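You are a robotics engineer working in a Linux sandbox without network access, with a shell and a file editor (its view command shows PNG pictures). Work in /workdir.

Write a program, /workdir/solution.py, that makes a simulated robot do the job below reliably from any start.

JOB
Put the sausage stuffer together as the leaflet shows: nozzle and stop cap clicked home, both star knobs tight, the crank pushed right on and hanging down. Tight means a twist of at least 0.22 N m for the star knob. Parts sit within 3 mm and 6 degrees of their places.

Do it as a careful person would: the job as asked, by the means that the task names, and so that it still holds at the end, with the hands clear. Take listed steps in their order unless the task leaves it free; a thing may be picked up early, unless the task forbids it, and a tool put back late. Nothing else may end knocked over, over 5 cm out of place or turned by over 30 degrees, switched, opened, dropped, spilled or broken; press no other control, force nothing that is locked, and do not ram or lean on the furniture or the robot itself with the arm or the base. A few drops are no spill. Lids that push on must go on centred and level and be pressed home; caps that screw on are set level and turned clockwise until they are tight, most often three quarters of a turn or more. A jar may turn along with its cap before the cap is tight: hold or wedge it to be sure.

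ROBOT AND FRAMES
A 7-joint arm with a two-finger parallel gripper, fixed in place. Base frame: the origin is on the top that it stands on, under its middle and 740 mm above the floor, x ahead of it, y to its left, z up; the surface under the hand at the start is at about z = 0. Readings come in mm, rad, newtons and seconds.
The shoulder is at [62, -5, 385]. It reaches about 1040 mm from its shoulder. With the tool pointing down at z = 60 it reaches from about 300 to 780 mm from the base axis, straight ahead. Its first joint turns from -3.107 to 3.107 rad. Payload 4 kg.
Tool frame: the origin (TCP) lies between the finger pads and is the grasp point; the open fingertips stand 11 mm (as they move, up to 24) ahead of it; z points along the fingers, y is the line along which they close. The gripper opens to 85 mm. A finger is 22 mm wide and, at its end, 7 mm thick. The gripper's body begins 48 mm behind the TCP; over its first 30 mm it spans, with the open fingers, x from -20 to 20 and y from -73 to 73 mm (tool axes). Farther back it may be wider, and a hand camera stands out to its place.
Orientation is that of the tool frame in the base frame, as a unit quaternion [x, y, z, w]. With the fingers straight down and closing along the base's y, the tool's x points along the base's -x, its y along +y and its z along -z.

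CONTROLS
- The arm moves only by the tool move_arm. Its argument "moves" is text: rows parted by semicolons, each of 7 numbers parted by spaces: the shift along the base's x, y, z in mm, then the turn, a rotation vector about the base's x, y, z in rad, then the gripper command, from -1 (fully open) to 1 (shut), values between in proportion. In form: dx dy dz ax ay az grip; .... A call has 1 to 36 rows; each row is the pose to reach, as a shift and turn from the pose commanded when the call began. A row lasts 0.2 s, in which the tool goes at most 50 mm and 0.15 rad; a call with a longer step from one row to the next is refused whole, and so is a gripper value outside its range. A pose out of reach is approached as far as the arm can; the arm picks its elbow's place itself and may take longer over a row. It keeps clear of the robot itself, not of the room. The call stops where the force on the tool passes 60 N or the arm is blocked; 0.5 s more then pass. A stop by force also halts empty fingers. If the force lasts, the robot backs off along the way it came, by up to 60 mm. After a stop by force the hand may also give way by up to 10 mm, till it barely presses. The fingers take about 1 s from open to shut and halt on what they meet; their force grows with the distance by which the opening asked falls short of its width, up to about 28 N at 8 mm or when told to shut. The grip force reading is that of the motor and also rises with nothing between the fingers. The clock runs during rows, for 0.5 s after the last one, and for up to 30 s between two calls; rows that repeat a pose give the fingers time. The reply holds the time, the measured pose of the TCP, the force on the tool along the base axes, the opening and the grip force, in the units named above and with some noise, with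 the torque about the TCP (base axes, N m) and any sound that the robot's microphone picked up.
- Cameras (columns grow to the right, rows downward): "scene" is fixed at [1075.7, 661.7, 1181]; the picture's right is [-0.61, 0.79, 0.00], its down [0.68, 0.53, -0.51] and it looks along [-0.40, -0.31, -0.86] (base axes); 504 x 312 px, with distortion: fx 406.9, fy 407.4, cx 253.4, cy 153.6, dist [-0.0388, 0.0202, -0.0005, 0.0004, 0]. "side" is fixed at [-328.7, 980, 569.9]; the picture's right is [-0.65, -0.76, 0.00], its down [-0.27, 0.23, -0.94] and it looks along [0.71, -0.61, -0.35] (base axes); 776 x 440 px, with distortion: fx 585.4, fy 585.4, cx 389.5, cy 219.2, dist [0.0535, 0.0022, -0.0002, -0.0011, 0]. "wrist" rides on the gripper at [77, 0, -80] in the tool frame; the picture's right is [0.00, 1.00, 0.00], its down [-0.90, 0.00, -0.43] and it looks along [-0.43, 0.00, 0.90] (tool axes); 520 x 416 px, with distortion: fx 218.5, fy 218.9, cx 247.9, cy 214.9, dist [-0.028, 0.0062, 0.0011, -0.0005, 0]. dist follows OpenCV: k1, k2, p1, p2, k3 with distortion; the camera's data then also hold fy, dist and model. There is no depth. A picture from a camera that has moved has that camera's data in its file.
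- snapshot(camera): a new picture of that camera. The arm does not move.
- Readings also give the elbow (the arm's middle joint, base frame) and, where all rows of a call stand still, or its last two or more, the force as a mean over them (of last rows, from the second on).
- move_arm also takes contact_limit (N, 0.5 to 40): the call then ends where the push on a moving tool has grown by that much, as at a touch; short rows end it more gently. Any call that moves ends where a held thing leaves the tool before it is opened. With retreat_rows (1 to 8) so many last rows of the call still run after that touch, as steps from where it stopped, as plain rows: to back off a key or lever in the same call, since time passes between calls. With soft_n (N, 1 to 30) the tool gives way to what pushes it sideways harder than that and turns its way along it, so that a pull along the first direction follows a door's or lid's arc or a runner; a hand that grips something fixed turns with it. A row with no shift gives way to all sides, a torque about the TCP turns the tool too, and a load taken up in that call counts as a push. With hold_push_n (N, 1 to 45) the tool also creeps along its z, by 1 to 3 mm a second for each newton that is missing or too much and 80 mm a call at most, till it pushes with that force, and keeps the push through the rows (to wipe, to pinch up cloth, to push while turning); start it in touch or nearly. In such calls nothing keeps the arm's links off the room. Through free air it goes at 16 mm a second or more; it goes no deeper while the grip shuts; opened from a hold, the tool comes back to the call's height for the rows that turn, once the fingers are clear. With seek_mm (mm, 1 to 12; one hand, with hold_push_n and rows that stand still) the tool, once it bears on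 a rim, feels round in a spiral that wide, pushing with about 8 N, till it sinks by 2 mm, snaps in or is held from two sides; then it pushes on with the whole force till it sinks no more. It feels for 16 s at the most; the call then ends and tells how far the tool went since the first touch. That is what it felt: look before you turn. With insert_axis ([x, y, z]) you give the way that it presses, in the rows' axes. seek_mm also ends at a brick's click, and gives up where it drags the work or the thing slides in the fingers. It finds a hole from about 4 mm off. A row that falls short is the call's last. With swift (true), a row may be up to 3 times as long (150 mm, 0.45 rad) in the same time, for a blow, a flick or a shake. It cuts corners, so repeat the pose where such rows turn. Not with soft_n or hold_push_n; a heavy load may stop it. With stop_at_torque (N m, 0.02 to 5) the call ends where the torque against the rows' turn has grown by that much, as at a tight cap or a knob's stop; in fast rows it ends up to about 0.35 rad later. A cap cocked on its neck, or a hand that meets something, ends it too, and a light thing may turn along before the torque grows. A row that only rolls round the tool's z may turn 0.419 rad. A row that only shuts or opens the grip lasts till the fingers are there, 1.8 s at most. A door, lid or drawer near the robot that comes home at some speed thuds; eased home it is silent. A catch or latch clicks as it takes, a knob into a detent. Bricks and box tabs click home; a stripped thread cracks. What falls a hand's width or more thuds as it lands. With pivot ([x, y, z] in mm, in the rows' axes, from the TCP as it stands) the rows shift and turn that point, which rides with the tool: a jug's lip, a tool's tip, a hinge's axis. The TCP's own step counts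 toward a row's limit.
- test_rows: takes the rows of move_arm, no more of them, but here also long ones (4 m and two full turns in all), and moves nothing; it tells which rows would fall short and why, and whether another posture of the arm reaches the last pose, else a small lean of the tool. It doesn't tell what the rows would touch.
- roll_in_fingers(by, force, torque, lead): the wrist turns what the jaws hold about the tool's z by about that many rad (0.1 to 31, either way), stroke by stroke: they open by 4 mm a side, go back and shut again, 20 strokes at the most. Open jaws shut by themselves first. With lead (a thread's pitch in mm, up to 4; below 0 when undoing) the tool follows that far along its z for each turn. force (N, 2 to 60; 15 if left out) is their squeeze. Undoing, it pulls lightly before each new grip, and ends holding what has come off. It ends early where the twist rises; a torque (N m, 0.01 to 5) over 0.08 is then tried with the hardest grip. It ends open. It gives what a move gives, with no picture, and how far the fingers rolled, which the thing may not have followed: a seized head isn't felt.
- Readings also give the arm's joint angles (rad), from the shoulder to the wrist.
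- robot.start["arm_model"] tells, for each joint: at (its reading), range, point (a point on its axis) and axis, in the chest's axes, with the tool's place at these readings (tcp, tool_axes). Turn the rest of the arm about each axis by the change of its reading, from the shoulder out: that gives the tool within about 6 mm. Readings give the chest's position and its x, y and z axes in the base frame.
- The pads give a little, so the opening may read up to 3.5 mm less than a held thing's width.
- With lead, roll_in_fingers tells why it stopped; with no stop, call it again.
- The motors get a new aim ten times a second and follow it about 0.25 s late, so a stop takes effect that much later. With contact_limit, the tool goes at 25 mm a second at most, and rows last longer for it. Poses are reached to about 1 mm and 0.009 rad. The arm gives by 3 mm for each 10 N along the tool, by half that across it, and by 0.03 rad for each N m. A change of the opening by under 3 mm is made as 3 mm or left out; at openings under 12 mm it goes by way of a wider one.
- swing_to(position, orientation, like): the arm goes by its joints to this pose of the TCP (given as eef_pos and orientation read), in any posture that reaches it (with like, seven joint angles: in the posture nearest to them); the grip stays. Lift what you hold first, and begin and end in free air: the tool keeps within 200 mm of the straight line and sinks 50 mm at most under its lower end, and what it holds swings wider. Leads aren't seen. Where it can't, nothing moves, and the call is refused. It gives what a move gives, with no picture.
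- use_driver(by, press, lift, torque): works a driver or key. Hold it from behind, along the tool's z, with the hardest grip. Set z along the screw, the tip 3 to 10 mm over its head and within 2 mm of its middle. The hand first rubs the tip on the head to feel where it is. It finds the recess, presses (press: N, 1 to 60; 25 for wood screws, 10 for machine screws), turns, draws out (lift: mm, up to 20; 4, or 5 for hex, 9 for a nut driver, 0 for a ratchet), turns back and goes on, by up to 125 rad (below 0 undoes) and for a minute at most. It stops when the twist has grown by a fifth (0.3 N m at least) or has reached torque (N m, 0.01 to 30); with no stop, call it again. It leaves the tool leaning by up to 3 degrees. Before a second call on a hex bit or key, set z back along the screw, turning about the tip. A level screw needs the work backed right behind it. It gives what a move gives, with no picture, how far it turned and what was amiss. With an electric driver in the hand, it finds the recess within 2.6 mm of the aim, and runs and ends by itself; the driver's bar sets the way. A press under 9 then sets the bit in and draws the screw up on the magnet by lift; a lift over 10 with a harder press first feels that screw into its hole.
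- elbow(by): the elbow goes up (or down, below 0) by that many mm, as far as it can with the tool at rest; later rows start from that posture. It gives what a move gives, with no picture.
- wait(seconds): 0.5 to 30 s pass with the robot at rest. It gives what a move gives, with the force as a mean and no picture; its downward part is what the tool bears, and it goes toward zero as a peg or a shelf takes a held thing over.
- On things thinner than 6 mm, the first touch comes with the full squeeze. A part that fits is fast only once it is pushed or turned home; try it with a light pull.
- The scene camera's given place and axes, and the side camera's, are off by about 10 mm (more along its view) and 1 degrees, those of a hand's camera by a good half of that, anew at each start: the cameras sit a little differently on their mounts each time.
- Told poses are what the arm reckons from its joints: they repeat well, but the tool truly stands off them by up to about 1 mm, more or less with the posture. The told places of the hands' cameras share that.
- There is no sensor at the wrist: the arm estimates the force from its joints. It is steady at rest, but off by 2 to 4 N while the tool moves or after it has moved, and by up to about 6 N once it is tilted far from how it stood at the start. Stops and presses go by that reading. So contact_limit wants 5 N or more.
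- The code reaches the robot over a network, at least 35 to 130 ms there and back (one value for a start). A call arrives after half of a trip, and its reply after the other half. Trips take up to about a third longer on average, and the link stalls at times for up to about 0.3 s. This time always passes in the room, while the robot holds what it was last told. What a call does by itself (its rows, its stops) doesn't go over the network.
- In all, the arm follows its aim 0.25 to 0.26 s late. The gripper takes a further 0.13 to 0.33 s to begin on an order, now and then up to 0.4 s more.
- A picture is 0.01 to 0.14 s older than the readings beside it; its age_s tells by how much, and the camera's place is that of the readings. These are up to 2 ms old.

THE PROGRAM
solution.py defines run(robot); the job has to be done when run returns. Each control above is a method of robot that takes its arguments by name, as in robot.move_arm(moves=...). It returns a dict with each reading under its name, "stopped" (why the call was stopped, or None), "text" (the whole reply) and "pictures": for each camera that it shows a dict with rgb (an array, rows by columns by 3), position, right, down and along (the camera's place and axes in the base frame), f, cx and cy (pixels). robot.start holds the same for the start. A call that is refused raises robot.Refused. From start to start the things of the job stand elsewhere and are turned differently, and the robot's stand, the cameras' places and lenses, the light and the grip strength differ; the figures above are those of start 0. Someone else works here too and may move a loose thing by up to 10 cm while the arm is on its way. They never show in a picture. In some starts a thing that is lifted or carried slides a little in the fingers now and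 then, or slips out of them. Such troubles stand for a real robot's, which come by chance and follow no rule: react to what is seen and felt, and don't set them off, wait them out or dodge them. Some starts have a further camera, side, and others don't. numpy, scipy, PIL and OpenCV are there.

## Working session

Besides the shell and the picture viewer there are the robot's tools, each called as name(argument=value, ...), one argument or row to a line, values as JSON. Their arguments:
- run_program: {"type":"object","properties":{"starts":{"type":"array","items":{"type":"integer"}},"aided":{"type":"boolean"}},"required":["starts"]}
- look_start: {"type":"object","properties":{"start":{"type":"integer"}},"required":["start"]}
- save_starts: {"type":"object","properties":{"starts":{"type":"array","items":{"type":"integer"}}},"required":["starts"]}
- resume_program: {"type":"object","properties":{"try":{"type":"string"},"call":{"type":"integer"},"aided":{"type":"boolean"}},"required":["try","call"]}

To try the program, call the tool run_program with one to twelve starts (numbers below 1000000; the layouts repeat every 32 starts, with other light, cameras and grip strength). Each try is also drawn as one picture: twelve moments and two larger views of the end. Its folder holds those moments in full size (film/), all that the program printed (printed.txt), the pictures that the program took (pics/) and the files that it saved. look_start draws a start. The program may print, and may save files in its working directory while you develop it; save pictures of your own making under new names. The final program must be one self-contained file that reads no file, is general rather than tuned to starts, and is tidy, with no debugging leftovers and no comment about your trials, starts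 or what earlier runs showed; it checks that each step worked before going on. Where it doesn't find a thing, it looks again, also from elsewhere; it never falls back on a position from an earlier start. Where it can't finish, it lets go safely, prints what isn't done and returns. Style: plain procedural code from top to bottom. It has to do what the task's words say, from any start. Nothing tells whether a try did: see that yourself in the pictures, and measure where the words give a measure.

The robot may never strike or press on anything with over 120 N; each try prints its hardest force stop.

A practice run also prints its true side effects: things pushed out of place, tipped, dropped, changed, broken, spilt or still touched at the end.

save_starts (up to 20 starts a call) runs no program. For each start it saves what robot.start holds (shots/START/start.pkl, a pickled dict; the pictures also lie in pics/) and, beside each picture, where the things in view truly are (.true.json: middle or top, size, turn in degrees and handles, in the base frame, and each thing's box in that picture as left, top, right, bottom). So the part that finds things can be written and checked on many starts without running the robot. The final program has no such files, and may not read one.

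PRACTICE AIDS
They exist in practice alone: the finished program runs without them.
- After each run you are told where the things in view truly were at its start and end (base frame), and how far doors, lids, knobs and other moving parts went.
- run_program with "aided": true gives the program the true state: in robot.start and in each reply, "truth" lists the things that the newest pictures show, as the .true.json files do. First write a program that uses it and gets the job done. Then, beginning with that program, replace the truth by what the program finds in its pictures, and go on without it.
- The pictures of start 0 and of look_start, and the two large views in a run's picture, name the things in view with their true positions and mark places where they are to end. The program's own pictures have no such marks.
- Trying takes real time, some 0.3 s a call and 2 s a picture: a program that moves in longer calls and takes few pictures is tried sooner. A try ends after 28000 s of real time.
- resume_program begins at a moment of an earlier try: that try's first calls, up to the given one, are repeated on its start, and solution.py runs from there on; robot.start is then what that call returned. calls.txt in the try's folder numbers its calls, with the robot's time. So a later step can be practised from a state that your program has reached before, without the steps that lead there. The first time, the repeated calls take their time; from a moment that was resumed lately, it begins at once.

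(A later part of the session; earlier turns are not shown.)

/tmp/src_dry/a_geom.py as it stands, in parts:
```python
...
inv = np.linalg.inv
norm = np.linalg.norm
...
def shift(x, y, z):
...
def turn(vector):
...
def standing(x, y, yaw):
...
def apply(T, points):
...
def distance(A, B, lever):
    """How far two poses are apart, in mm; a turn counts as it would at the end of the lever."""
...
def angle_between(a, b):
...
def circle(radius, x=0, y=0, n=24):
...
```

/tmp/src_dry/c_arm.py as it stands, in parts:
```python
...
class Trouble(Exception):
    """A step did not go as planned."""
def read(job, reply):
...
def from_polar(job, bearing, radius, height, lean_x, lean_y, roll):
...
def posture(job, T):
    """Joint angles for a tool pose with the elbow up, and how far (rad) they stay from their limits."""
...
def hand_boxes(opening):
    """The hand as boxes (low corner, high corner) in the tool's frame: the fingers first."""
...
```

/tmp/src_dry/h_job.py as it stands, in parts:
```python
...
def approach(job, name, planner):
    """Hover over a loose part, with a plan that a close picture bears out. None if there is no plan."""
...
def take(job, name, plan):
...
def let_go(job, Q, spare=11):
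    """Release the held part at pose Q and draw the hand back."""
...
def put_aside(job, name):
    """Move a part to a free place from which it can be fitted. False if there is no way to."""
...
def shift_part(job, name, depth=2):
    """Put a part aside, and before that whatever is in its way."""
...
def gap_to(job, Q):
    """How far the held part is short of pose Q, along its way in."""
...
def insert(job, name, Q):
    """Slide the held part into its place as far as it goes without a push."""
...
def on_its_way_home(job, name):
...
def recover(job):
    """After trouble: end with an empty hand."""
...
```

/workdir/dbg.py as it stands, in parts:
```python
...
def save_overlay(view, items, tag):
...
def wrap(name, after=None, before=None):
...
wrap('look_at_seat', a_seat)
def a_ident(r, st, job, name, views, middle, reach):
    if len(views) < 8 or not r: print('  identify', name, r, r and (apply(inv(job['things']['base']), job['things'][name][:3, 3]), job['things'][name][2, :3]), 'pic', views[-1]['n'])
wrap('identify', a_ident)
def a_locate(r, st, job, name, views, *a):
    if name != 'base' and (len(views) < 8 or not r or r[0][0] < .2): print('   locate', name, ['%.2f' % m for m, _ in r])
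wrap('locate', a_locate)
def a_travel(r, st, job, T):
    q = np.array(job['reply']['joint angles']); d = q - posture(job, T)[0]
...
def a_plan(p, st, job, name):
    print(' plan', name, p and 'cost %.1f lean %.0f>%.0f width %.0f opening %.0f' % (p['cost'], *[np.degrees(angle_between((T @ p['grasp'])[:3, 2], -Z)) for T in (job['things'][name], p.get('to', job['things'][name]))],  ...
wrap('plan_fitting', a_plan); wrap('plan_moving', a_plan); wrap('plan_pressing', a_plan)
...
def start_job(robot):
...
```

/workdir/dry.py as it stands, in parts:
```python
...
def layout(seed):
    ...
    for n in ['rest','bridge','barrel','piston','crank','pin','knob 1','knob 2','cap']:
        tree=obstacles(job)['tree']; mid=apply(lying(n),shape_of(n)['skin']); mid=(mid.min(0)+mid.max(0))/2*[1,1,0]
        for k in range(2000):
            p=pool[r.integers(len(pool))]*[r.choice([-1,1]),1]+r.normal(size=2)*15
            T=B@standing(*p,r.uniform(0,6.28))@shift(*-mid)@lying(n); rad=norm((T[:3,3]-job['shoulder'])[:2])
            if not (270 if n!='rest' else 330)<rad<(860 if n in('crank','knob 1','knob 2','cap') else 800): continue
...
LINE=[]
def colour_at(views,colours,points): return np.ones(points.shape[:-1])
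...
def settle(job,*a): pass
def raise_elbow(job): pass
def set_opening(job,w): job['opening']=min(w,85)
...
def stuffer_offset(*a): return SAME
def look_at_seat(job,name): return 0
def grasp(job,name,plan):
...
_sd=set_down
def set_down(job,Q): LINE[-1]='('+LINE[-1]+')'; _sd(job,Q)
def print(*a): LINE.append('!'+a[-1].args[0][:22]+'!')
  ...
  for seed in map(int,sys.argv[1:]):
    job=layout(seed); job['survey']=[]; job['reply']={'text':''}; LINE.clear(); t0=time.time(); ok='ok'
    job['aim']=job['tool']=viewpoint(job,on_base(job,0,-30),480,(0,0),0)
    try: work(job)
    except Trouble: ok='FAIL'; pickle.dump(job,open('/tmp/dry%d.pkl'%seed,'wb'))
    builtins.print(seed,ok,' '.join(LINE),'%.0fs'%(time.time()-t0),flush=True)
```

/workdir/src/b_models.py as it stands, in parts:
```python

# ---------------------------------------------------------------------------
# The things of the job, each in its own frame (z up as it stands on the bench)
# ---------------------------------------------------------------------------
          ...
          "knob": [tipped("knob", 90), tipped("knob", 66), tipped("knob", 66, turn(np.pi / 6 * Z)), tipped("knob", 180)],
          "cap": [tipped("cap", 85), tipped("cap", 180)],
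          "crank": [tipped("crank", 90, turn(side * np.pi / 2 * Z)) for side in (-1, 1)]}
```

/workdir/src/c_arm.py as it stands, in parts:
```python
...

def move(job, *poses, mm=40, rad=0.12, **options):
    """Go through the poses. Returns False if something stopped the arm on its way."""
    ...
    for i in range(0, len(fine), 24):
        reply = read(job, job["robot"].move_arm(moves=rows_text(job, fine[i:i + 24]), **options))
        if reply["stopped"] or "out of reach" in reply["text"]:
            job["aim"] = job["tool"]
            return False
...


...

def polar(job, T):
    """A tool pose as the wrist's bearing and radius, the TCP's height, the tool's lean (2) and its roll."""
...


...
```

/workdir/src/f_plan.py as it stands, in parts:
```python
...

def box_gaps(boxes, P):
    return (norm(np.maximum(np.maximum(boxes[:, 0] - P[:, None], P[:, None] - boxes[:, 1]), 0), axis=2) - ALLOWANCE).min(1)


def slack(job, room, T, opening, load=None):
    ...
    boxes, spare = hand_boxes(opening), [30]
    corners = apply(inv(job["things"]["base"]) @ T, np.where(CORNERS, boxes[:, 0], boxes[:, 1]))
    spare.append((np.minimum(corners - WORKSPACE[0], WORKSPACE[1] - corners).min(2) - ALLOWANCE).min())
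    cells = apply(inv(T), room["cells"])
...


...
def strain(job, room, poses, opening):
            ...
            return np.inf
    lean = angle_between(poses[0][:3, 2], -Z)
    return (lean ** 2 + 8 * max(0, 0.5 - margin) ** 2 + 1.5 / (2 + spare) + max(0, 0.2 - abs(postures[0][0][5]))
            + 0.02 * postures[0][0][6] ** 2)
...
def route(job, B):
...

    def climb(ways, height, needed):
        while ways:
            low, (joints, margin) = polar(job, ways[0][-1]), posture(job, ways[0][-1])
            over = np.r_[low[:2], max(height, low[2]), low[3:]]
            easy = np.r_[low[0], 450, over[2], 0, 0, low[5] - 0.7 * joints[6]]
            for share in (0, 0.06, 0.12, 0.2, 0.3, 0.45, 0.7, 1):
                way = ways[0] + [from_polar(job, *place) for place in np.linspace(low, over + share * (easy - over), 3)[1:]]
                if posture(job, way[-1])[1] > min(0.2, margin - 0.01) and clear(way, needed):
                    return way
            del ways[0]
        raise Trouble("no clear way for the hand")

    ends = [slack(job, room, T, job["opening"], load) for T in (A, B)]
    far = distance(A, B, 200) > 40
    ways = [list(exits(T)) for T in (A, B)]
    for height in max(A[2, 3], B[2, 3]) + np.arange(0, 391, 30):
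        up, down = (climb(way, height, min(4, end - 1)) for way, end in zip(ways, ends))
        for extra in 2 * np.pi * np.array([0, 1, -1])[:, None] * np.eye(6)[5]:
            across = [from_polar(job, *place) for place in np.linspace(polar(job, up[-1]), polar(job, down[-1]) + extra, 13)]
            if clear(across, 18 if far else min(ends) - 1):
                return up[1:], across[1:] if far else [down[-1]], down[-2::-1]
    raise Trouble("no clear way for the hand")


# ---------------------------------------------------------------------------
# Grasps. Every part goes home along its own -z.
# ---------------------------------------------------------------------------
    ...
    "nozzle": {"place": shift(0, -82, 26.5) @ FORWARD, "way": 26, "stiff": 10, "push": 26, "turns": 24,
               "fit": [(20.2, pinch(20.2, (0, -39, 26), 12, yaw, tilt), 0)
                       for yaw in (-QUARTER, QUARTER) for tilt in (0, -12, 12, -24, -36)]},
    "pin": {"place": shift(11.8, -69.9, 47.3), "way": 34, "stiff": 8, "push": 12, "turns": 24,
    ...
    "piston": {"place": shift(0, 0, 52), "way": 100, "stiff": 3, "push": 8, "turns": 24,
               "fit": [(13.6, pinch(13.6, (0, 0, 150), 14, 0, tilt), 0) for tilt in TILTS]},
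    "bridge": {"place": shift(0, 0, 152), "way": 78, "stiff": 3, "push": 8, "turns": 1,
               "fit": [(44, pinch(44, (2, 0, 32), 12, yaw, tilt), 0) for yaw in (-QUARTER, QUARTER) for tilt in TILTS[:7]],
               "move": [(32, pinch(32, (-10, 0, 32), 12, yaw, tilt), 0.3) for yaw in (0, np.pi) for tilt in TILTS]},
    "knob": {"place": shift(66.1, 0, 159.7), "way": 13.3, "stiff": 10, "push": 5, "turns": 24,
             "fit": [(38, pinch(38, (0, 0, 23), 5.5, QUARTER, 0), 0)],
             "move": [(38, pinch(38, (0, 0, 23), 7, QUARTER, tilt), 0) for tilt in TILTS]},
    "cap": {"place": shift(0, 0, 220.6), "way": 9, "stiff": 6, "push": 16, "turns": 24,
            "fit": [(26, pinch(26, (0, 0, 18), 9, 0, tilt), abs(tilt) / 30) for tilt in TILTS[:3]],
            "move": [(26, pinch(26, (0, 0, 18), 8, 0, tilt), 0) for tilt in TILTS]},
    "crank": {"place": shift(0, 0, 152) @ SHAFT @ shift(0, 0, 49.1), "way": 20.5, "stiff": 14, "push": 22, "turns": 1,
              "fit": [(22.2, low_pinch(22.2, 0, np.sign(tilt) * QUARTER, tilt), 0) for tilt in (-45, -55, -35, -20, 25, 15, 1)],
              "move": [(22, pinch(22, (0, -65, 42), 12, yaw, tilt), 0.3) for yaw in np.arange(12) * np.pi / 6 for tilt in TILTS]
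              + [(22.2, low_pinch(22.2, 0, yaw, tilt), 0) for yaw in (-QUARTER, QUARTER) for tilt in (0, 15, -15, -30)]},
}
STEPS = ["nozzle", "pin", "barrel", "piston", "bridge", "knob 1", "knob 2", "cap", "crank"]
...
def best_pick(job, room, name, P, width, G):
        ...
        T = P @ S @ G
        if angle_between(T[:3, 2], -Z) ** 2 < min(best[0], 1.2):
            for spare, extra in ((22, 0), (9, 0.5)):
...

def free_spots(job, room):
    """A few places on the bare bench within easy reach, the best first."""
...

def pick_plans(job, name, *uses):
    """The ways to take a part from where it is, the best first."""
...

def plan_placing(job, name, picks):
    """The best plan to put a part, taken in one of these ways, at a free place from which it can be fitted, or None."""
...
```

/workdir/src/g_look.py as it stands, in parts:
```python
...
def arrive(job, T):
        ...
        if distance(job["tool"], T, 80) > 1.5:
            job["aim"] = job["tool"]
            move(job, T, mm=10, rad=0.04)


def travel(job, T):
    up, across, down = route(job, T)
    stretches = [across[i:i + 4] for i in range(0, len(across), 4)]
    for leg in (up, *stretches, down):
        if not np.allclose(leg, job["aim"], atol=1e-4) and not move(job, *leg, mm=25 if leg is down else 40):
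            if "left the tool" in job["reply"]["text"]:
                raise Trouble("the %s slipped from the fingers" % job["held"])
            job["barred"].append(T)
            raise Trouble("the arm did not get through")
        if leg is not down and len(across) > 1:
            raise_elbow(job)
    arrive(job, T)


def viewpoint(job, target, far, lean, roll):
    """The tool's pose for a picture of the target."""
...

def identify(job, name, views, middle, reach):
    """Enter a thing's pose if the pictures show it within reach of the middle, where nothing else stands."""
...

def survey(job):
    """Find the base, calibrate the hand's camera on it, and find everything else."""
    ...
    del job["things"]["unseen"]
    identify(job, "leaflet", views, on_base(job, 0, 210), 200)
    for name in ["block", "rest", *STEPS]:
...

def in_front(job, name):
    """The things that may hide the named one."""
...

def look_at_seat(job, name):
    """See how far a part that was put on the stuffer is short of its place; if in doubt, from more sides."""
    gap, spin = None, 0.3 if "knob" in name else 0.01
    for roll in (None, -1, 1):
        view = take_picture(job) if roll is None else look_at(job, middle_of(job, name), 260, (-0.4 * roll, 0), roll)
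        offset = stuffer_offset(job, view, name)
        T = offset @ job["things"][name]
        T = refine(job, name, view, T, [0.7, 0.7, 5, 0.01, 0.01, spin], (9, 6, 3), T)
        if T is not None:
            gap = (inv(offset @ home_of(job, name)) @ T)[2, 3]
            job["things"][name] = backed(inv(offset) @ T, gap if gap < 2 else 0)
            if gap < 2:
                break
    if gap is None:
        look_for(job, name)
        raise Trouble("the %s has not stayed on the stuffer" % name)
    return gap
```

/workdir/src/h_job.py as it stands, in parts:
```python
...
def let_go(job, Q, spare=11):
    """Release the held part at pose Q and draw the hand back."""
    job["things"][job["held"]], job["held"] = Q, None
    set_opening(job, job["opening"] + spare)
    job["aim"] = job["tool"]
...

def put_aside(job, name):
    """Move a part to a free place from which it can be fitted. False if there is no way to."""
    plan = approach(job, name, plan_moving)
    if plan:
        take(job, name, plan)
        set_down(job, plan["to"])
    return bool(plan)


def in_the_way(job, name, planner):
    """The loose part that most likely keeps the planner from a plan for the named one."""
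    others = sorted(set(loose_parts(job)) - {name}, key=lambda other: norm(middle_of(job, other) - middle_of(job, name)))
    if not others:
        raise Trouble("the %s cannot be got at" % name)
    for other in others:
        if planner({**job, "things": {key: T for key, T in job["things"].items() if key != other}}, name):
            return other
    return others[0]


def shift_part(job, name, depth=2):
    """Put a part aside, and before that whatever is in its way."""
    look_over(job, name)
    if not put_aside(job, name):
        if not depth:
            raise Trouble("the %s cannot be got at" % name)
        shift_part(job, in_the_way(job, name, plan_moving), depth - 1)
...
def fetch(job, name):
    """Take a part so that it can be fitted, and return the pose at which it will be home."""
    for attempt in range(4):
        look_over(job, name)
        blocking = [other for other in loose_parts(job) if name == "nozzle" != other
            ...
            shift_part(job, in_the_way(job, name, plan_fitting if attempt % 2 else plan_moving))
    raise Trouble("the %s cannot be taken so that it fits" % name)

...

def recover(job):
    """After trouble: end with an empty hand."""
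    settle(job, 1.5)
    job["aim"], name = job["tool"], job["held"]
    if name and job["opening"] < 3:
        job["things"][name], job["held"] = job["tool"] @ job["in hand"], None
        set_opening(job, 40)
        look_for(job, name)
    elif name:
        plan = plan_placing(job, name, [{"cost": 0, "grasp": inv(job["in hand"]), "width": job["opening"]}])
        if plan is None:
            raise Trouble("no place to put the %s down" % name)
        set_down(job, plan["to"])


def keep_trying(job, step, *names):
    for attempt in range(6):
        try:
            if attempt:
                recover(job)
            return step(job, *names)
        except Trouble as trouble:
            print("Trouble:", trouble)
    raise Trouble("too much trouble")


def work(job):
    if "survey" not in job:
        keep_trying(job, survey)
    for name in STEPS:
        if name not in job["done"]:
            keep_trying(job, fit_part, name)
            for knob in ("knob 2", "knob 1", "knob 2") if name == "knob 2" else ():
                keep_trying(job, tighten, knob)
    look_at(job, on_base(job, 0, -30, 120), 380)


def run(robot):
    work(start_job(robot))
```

View /workdir/v/a.png

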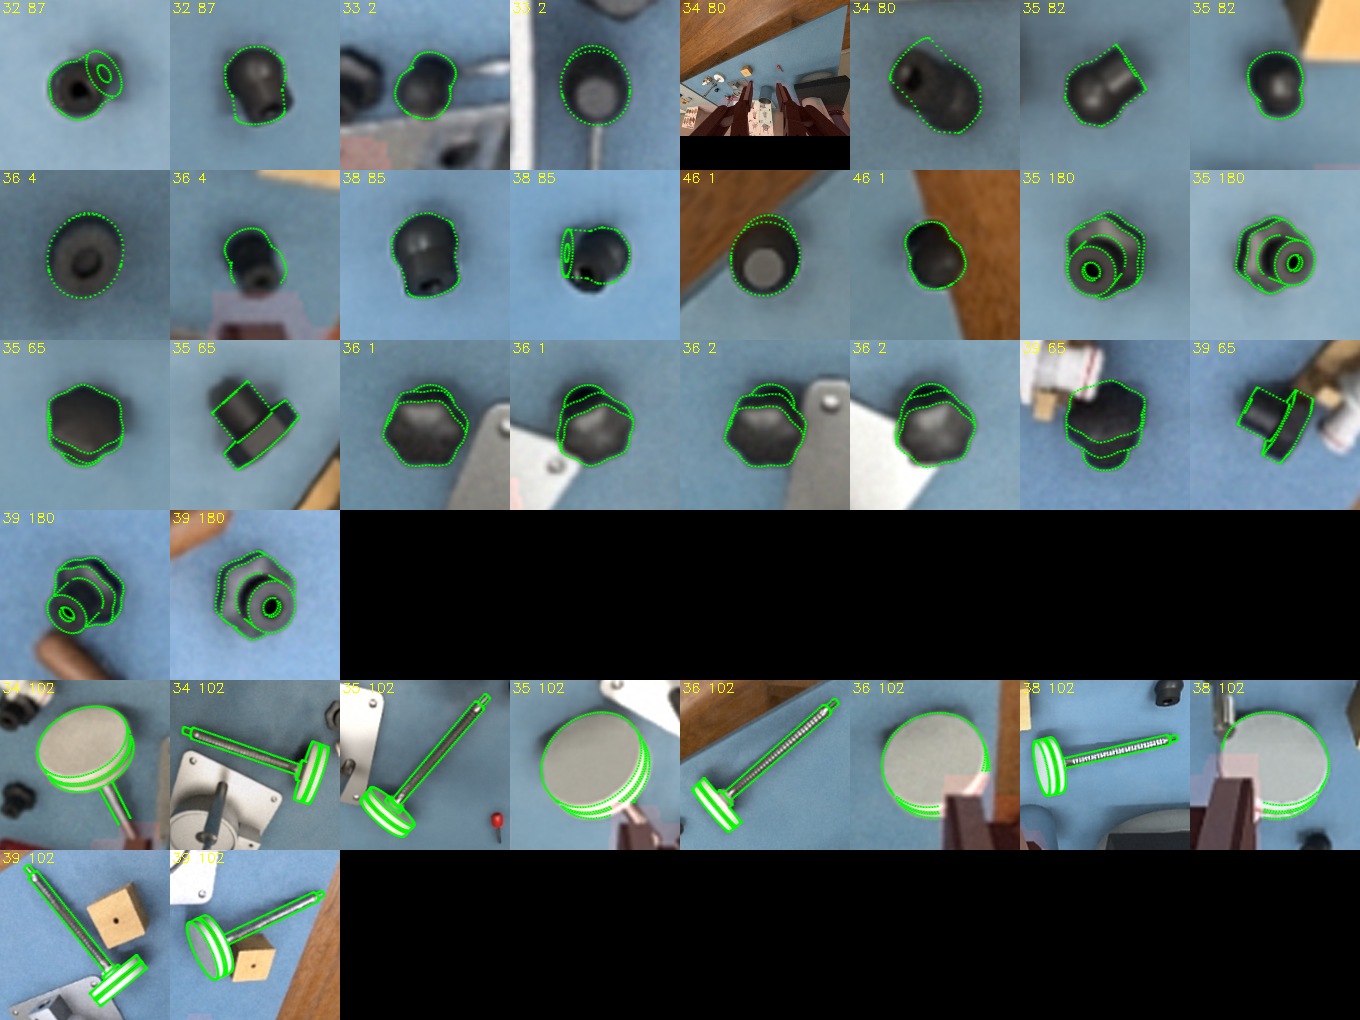

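```bash
cd /workdir; python3 - <<'E'
def sub(f,a,b,n=1):
    s=open(f).read(); assert s.count(a)==n,(f,a,s.count(a)); open(f,'w').write(s.replace(a,b))
def between(f,a,b,new):
    s=open(f).read(); i=s.index(a); j=s.index(b,i) if b else len(s); open(f,'w').write(s[:i]+new+s[j:])
M,C,F,P,G,H=['src/'+n+'.py' for n in('b_models','c_arm','e_find','f_plan','g_look','h_job')]
sub(M,'[tipped("cap", 85), tipped("cap", 180)]','[tipped("cap", degrees) for degrees in (84, 130, 155, 180)]')

# ---- arm: notice a lost part
sub(C,'''def move(job, *poses, mm=40''','''def check_hold(job):
    if job["held"] and (job["opening"] < 3 or "left the tool" in job["reply"]["text"]):
        raise Trouble("the %s slipped" % job["held"])


def move(job, *poses, mm=40''')
sub(C,'''fine[i:i + 24]), **options))
''','''fine[i:i + 24]), **options))
        check_hold(job)
''')
sub(C,'''def angle_x''' if 0 else '''def polar(job, T):''','''def lean_of(T):
    return angle_between(T[:3, 2], -Z)


def polar(job, T):''')

# ---- routes
between(P,'    def climb(ways','# ---------------------------------------------------------------------------\n# Grasps','''    def climb(ways, height, needed):
        while ways:
            low, (joints, margin) = polar(job, ways[0][-1]), posture(job, ways[0][-1])
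            over = np.r_[low[:2], max(height, low[2]), low[3:]]
            easy = np.r_[low[0], 450, over[2], 0, 0, low[5] - 0.7 * joints[6]]
            for share in (0, 0.06, 0.12, 0.2, 0.3, 0.45, 0.7, 1):
                way = ways[0] + [from_polar(job, *place) for place in np.linspace(low, over + share * (easy - over), 3)[1:]]
                if posture(job, way[-1])[1] > min(0.2, margin - 0.01) and clear(way, needed):
                    return way
            del ways[0]

    ends = [slack(job, room, T, job["opening"], load) for T in (A, B)]
    far = distance(A, B, 200) > 40
    for needed in (18, 8, 1):
        ways = [list(exits(T)) for T in (A, B)]
        for height in max(A[2, 3], B[2, 3]) + np.arange(0, 391, 30):
            up, down = (climb(way, height, min(needed / 4, end - 1)) for way, end in zip(ways, ends))
            for extra in 2 * np.pi * np.array([0, 1, -1])[:, None] * np.eye(6)[5] if up and down else []:
                across = [from_polar(job, *place) for place in np.linspace(polar(job, up[-1]), polar(job, down[-1]) + extra, 13)]
                if clear(across, needed if far else min(needed, min(ends) - 1)):
                    return up[1:], across[1:] if far else [down[-1]], down[-2::-1]
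    job["barred"].append(B)
    raise Trouble("no clear way for the hand")


''')
sub(P,'''    lean = angle_between(poses[0][:3, 2], -Z)
    return (lean ** 2 + 8''','''    return (lean_of(poses[0]) ** 2 + 8''')
sub(P,'angle_between(T[:3, 2], -Z) ** 2','lean_of(T) ** 2',2)

# ---- grasps
sub(P,'''[(20.2, pinch(20.2, (0, -39, 26), 12, yaw, tilt), 0)
                       for yaw in (-QUARTER, QUARTER) for tilt in (0, -12, 12, -24, -36)]},''',
'''[(20, pinch(20, (0, y, 26), depth, yaw, tilt), extra)
                       for y, depth, extra in ((-39, 12, 0), (-39, 7, 0.5), (-64, 7, 0.8), (-80, 6, 1.2))
                       for yaw in (-QUARTER, QUARTER) for tilt in (0, -12, 12, -24, -36)]},''')
sub(P,'''for tilt in TILTS]},
    "bridge"''','''for tilt in TILTS],
               "move": [(13.6, pinch(13.6, (0, 0, z), 7, 0, tilt), z / 60) for z in (70, 95) for tilt in (45, 55, -55)]},
    "bridge"''')
sub(P,'''for yaw in (0, np.pi) for tilt in TILTS]},
    "knob"''','''for yaw in (0, np.pi) for tilt in TILTS]
               + [(44, pinch(44, (2, 0, 24), 7, yaw, tilt), 1) for yaw in (-QUARTER, QUARTER) for tilt in (-45, 45)]},
    "knob"''')
sub(P,'''7, QUARTER, tilt), 0) for tilt in TILTS]},''','''7, QUARTER, tilt), 0) for tilt in (*TILTS, 48)]
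             + [(38, inv(tipped("knob", 180)) @ low_pinch(38, 0, 0, tilt), 0) for tilt in (-50, -42, 42)]},''')
sub(P,'''8, 0, tilt), 0) for tilt in TILTS]},''','''8, 0, tilt), 0) for tilt in TILTS]
            + [(26, pinch(26, (0, 0, 17), 5, 0, side * tilt) @ shift(x, 0, 0), 1)
               for side in (-1, 1) for tilt in (42, 110, 122, 135) for x in (-2.5, 2.5)]},''')
sub(P,'''              + [(22.2, low_pinch(22.2, 0, yaw, tilt), 0) for yaw in (-QUARTER, QUARTER) for tilt in (0, 15, -15, -30)]},''',
'''              + [(22.2, low_pinch(22.2, 0, yaw, tilt), 0) for yaw in (-QUARTER, QUARTER) for tilt in (0, 15, -15, -30)]
              + [(22, pinch(22, (0, -65, 40), 1.5, yaw, tilt), 1) for yaw in (0, np.pi) for tilt in (-50, -40, 40, 50)]},''')

between(P,'def free_spots','def pick_plans','''def free_spots(job, room, name):
    """Places for a part on the bare bench, in easy reach and away from the part that is due, the best first."""
    grid = apply(job["things"]["base"], np.mgrid[-440:441:20, -180:141:20, 0:1].reshape(3, -1).T.astype(float))
    taken = np.concatenate([room["cells"][room["cells"][:, 2] < 250], grid[in_nozzle_lane(job, grid)]])
    free = cKDTree(taken[:, :2]).query(grid[:, :2])[0]
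    bare = np.min([colour_at(job["survey"], "bench", grid[None] + [*side, 0])[0] for side in circle(45, n=4)], 0) > 0.3
    x, y, _ = (grid - job["shoulder"]).T
    worth = (np.minimum(free, 130) - 0.4 * np.maximum(0, np.abs(np.hypot(x, y) - 490) - 70)
             - 100 * np.maximum(0, np.abs(np.arctan2(y, x)) - 1.3))
    due = STEPS[len(job["done"])]
    if due != name and due in job["things"]:
        worth -= 200 * (norm(grid - job["things"][due][:3, 3], axis=1) < 230)
    worth[(free < 45) | ~bare] = -np.inf
    while worth.max() > -np.inf:
        spot = grid[worth.argmax()]
        yield spot
        worth[norm(grid - spot, axis=1) < 70] = -np.inf


''')
between(P,'def plan_placing','','''def refitting_costs(job, name):
    """A function that tells how hard it will be, when a part's turn comes, to take it from a pose and fit it."""
    built = {other: home_of(job, other) for other in STEPS[:STEPS.index(name)]}
    job = {**job, "things": {**job["things"], **built}}
    room, fixed = obstacles(job, name), obstacles(job, *STEPS[STEPS.index(name):])
    fits = [(extra + best_fitting(job, fixed, name, width, G)[0], width, G) for width, G, extra in grasps_of(name, "fit")]
    fits = sorted(fits, key=lambda option: option[0])[:3]
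    return lambda Q: min(cost + best_pick(job, room, name, Q, width, G)[0] for cost, width, G in fits)


def plan_laying(job, name, picks, lies, cost_after):
    """The best plan to take a part in one of the given ways and lay it down so at a free place, or None."""
    picks = [(pick, level_fingers(name, lies, pick["grasp"])) for pick in picks]
    picks = [(pick, like) for pick, like in picks if lean_of(like @ pick["grasp"]) < 1.05][:4]
    room, skin, plans = obstacles(job, name), apply(lies, shape_of(name)["skin"][::5]), []
    middle = (skin.min(0) + skin.max(0)) / 2 * [1, 1, 0]
    for count, spot in enumerate(free_spots(job, room, name) if picks else []):
        for yaw in np.arange(12) * np.pi / 6:
            level = shift(*spot) @ turn(yaw * Z) @ shift(*-middle)
            points = apply(level, skin)
            if room["tree"].query(points)[0].min() < 25 or in_nozzle_lane(job, points).any():
                continue
            after = cost_after(level @ lies)
            for pick, like in picks if after < np.inf else []:
                T = level @ like @ pick["grasp"]
                fall = max(0, job["bench"] + 1.5 - apply(T, hand_corners(pick["width"]))[..., 2].min())
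                T = raised(T, min(fall, 5))
                cost = strain(job, room, [T, backed(T, 70), raised(T, 50)], pick["width"] + 22) + fall / 4
                plans.append({**pick, "cost": pick["cost"] + cost + after, "to": T @ inv(pick["grasp"])})
        if count >= 2 and cheapest(plans):
            break
    return cheapest(plans)


def has_fallen(job, name):
    return abs(job["things"][name][2, 2] - lying(name)[2, 2]) > 0.2


def plan_placing(job, name, picks):
    """The best plan to lay a part down so that it can be fitted from there; one that is upside down goes on its side."""
    kind = name.split()[0]
    lies = TIPPED[kind][0] if kind == "nozzle" else lying(name)
    plan = picks and plan_laying(job, name, picks, lies, refitting_costs(job, name))
    if not plan and kind in ("knob", "cap") and has_fallen(job, name):
        plan = plan_laying(job, name, picks, TIPPED[kind][0], lambda Q: 0)
    return plan or None


def plan_moving(job, name):
    return plan_placing(job, name, pick_plans(job, name, "fit", "move"))
''')
sub(P,'''    corners = apply(inv(job["things"]["base"]) @ T, np.where(CORNERS, boxes[:, 0], boxes[:, 1]))
''','''    corners = apply(inv(job["things"]["base"]) @ T, hand_corners(opening))
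''')
sub(P,'''def box_gaps(''','''def hand_corners(opening):
    boxes = hand_boxes(opening)
    return np.where(CORNERS, boxes[:, 0], boxes[:, 1])


def box_gaps(''')

# ---- looking
between(G,'def travel','def viewpoint','''def travel(job, T):
    up, across, down = route(job, T)
    room, pace = obstacles(job, job["held"]), 22 if job["held"] else 40
    for leg in (up, *[across[i:i + 4] for i in range(0, len(across), 4)], down):
        if not np.allclose(leg, job["aim"], atol=1e-4) and not move(job, *leg, mm=22 if leg is down else pace):
            job["barred"].append(T)
            raise Trouble("the arm did not get through")
        if slack(job, room, job["aim"], job["opening"], carried_points(job)) > 15:
            raise_elbow(job)
    arrive(job, T)


''')
between(G,'def identify','def survey','''def sightings(job, name, views, middle, reach, leeway):
    """Poses within reach of the middle, on the bench and where nothing else stands, at which the pictures show a thing."""
    taken, found = obstacles(job, name, "rest")["tree"], []
    for merit, T in locate(job, name.split()[0], views, middle[:2], reach, leeway):
        points = apply(T, shape_of(name)["skin"])
        x, y, _ = apply(inv(job["things"]["base"]), points.mean(0))
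        if abs(x) < 620 and -250 < y < 400 and np.mean(taken.query(points)[0] < 4) < 0.3:
            found.append((merit, T, points.mean(0)))
    return found


''')
between(G,'    identify(job, "leaflet"','def in_front','''    for name in ["leaflet", "block", "rest", *STEPS]:
        middle, reach = (on_base(job, 0, 210), 200) if name == "leaflet" else (on_base(job, 0, 0), 560)
        found = sightings(job, name, views, middle, reach, ON_BENCH)
        if found and found[0][0] > (0.14 if name in STEPS else 0.1):
            job["things"][name] = found[0][1]
    for name in STEPS:
        if name not in job["things"]:
            look_for(job, name)


def views_round(job, place, far, lean):
    return [look_at(job, place, far, (side * lean, 0), -side) for side in (1, 0, -1)]


def look_closely(job, name, T, middle):
    """Enter a thing's pose if pictures from nearby bear out that it lies about at pose T, whichever way up."""
    job["things"][name] = T
    size = norm(points_of(job, name) - middle, axis=1).max()
    views = views_round(job, middle, 190 + size, 0.55)
    found = sightings(job, name, views, middle, int(15 + size), ANYHOW)
    del job["things"][name]
    if found and found[0][0] > 0.32:
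        job["things"][name] = found[0][1]
    return name in job["things"]


def look_for(job, name):
    """Find a thing anew: first round where it was last, then all over the bench."""
    places, tried = [on_base(job, x, -30) for x in (0, -330, 330)], []
    if name in job["things"]:
        places.insert(0, middle_of(job, name) * [1, 1, 0])
        del job["things"][name]
    for place in places:
        for merit, T, middle in sightings(job, name, views_round(job, place, 400, 0.3), place, 320, ANYHOW)[:3]:
            if merit > 0.26 and all(norm(middle - other) > 30 for other in tried):
                if look_closely(job, name, T, middle):
                    return
                tried.append(middle)
    raise Trouble("the %s is not to be seen" % name)


''')
between(G,'def look_at_seat','','''def look_at_seat(job, name):
    """See how far a part that was put on the stuffer is short of its place; if in doubt, from more sides."""
    gap, spin = None, 0.3 if "knob" in name else 0.01
    for roll in (None, -1, 1, 2, -2):
        view = take_picture(job) if roll is None else look_at(job, middle_of(job, name), 260, (-0.4 * np.sign(roll), 0), roll)
        offset = stuffer_offset(job, view, name)
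        T = offset @ job["things"][name]
        T = refine(job, name, view, T, [0.7, 0.7, 5, 0.01, 0.01, spin], (9, 6, 3), T)
        if T is not None:
            gap = (inv(offset @ home_of(job, name)) @ T)[2, 3]
            job["things"][name] = backed(inv(offset) @ T, gap if gap < 2 else 0)
            if gap < 2 or roll in (1, 2, -2):
                return gap
    if gap is None:
        look_for(job, name)
        raise Trouble("the %s has not stayed on the stuffer" % name)
    return gap
''')

# ---- job
between(H,'def put_aside','def shift_part','''def put_aside(job, name):
    """Move a part to a free place from which it can be fitted. False if there is no way to."""
    plan = approach(job, name, plan_moving)
    if plan:
        fallen = has_fallen(job, name)
        take(job, name, plan)
        set_down(job, plan["to"])
        if fallen:
            look_for(job, name)
    return bool(plan)


def in_the_way(job, name, *planners):
    """A loose part that keeps the planners from a plan for the named one."""
    others = sorted(set(loose_parts(job)) - {name}, key=lambda other: norm(middle_of(job, other) - middle_of(job, name)))
    trial = {**job, "things": dict(job["things"])}
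    for other in others:
        del trial["things"][other]
        if any(planner(trial, name) for planner in planners):
            return other
    job["barred"].clear()
    look_for(job, name)
    raise Trouble("the %s cannot be got at" % name)


''')
between(H,'    for attempt in range(4):\n        look_over','    raise Trouble("the %s cannot be taken','''    moved = False
    for _ in range(7):
        look_over(job, name)
        blocking = [other for other in loose_parts(job) if name == "nozzle" != other
                    and in_nozzle_lane(job, points_of(job, other)).any()]
        for other in blocking:
            shift_part(job, other)
        plan = approach(job, name, plan_fitting)
        if plan:
            take(job, name, plan)
            return plan["to"]
        if moved and not has_fallen(job, name):
            shift_part(job, in_the_way(job, name, plan_fitting))
            moved = False
        elif put_aside(job, name):
            moved = True
        else:
            shift_part(job, in_the_way(job, name, plan_fitting, plan_moving))
''')
sub(H,'''    job["aim"] = job["tool"]
    return gap_to(job, Q)''','''    job["aim"] = job["tool"]
    check_hold(job)
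    return gap_to(job, Q)''')
sub(H,'''    job["things"][job["held"]], job["held"] = Q, None
    set_opening(job, job["opening"] + spare)''','''    job["things"][job["held"]], job["held"] = Q, None
    set_opening(job, job["opening"] + spare)''')
between(H,'def recover','','''def recover(job):
    """After trouble: end with an empty hand."""
    settle(job, 2)
    job["aim"], name = job["tool"], job["held"]
    if name:
        job["things"][name] = job["tool"] @ job["in hand"]
        if job["opening"] < 3 or on_its_way_home(job, name):
            let_go(job, job["things"][name])
            if not on_its_way_home(job, name):
                look_for(job, name)
        else:
            plan = plan_placing(job, name, [{"cost": 0, "grasp": inv(job["in hand"]), "width": job["opening"]}])
            if plan is None:
                raise Trouble("no place to put the %s down" % name)
            set_down(job, plan["to"])


def keep_trying(job, step, *names):
    for attempt in range(8):
        try:
            if attempt:
                recover(job)
            return step(job, *names)
        except (Trouble, job["robot"].Refused) as trouble:
            print("Trouble:", trouble)
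    raise Trouble("too much trouble")


def work(job):
    if "survey" not in job:
        keep_trying(job, survey)
    for name in STEPS[len(job["done"]):]:
        keep_trying(job, fit_part, name)
        for knob in ("knob 2", "knob 1") * 2 if name == "knob 2" else ():
            keep_trying(job, tighten, knob)
    look_at(job, on_base(job, 0, -30, 120), 380)


def run(robot):
    work(start_job(robot))
''')
sub(P,'''due = STEPS[len(job["done"])]''','''due = STEPS[min(len(job["done"]), len(STEPS) - 1)]''')
D='dbg.py'
between(D,'def a_ident','def a_locate','''def a_sight(r, st, job, name, views, middle, reach, leeway):
    if len(views) < 8 or not r or r[0][0] < .2:
        print('  sightings', name, 'pic', views[-1]['n'], ['%.2f %s tip %.0f' % (m, apply(inv(job['things']['base']), c).round(), np.degrees(np.arccos(T[2, 2]))) for m, T, c in r[:3]])
        if r and reach < 200:
            for v in views: save_overlay(v, [(shape_of(name), r[0][1])], 'close ' + name)
wrap('sightings', a_sight)
''')
between(D,'def a_locate','def a_travel','')
sub(D,"p['width'], p['opening']))","p['width'], p['opening']), 'to tip %.0f' % np.degrees(np.arccos(np.clip(p['to'][2, 2], -1, 1))) if p and 'to' in p else '')")
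s=open('dry.py').read()
s=s.replace("job['reply']={'text':''};","job['reply']={'text':''}; job['robot']=type('R',(),{'Refused':KeyboardInterrupt});")
s=s.replace("pickle.dump(job,open('/tmp/dry%d.pkl'%seed,'wb'))","pickle.dump({**job,'robot':None},open('/tmp/dry%d.pkl'%seed,'wb'))")
s=s.replace("def look_at_seat","def look_for(job,name):\n    T=job['things'][name]; job['things'][name]=raised(T,job['bench']-points_of(job,name)[:,2].min()) if has_fallen(job,name) or name!='nozzle' else T\ndef look_at_seat")
s=s.replace("            T=B@standing(*p,r.uniform(0,6.28))@shift(*-mid)@lying(n);","            T=B@standing(*p,r.uniform(0,6.28))@shift(*-mid)@lies;")
s=s.replace("mid=apply(lying(n),shape_of(n)['skin']);","lies=TIPPED[n.split()[0]][r.integers(len(TIPPED[n.split()[0]]))] if seed>=1000 and n.split()[0] in TIPPED and n!='pin' else lying(n); mid=apply(lies,shape_of(n)['skin']);")
s=s.replace("def set_down(job,Q): LINE[-1]='('+LINE[-1]+')'; _sd(job,Q)","def set_down(job,Q): LINE[-1]='('+LINE[-1]+'>%.0f)'%np.degrees(np.arccos(np.clip(Q[2,2],-1,1))); _sd(job,Q)")
open('dry.py','w').write(s)
E
export OMP_NUM_THREADS=1; (timeout 560 python3 dry.py 0 1 11 13 115 5 > /tmp/a.txt 2>&1 & timeout 560 python3 dry.py 1000 1001 1002 1003 > /tmp/b.txt 2>&1; wait); cut -c1-420 /tmp/a.txt /tmp/b.txt
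```

```text
0 ok noz0 (pin30>90) pin45 bar7 pis12 bri12 kno0 kno0 kno0 kno0 kno0 kno0 (cap24>0) cap0 (cra24>0) cra55 26s
1 ok (pin0>90) noz24 pin45 bar7 pis0 bri0 kno0 kno0 kno0 kno0 kno0 kno0 cap0 (cra12>0) cra55 20s
11 ok (cap0>0) noz0 (pis12>0) (pin30>90) pin45 bar7 pis0 (bri36>0) bri0 kno0 (kno24>0) kno0 kno0 kno0 kno0 kno0 cap0 (cra12>0) cra55 55s
13 ok (cap0>0) noz24 (pin15>90) pin55 bar7 pis0 bri0 kno0 (kno24>0) kno0 kno0 kno0 kno0 kno0 cap0 (cra24>0) cra55 35s
115 ok (bar7>0) noz0 (bar7>0) (pin45>90) pin45 bar7 pis12 bri0 (kno36>0) kno0 (kno12>0) kno0 kno0 kno0 kno0 kno0 cap0 (cra12>0) cra55 64s
5 ok (bri0>0) noz0 (bar7>0) (pin15>90) pin45 bar7 pis36 bri0 kno0 (kno24>0) kno0 kno0 kno0 kno0 kno0 cap12 (cra12>0) cra55 50s
1000 FAIL noz24 (pin0>90) pin45 bar7 (pis49>0) pis12 !the bridge cannot be g! !the bridge cannot be g! !the bridge cannot be g! !the bridge cannot be g! !the bridge cannot be g! !the bridge cannot be g! !the bridge cannot be g! !the bridge cannot be g! 22s
1001 FAIL !the crank cannot be go! !the crank cannot be go! !the crank cannot be go! !the crank cannot be go! !the crank cannot be go! !the crank cannot be go! !the crank cannot be go! !the crank cannot be go! 12s
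1002 FAIL noz15 (pin28>90) pin45 bar7 !the piston cannot be g! !the piston cannot be g! !the piston cannot be g! !the piston cannot be g! !the piston cannot be g! !the piston cannot be g! !the piston cannot be g! !the piston cannot be g! 18s
1003 FAIL (cra40>0) noz19 (pin15>90) pin45 bar7 !the piston cannot be g! !the piston cannot be g! !the piston cannot be g! !the piston cannot be g! !the piston cannot be g! !the piston cannot be g! !the piston cannot be g! !the piston cannot be g! 22s
```

```bash
cd /workdir && ls && wc -l src/*.py
```

```text
build.py
calib.pkl
cam0.py
dbg.py
drops.py
dry.py
ex.py
fit14.pkl
fit14b.pkl
geom_old.py
he14.npy
kin0.py
lib0.py
mkstate.py
mon.py
montage.py
off.py
pics
runs
shapefit.py
shots
show.py
solution.py
src
st.pkl
start0
t1.py
t2.py
t3.py
tri.py
v
vis0.py
worlds.pkl
x1.py
  149 src/a_geom.py
   83 src/b_models.py
  162 src/c_arm.py
  167 src/d_see.py
  183 src/e_find.py
  344 src/f_plan.py
  207 src/g_look.py
  290 src/h_job.py
 1585 total
```

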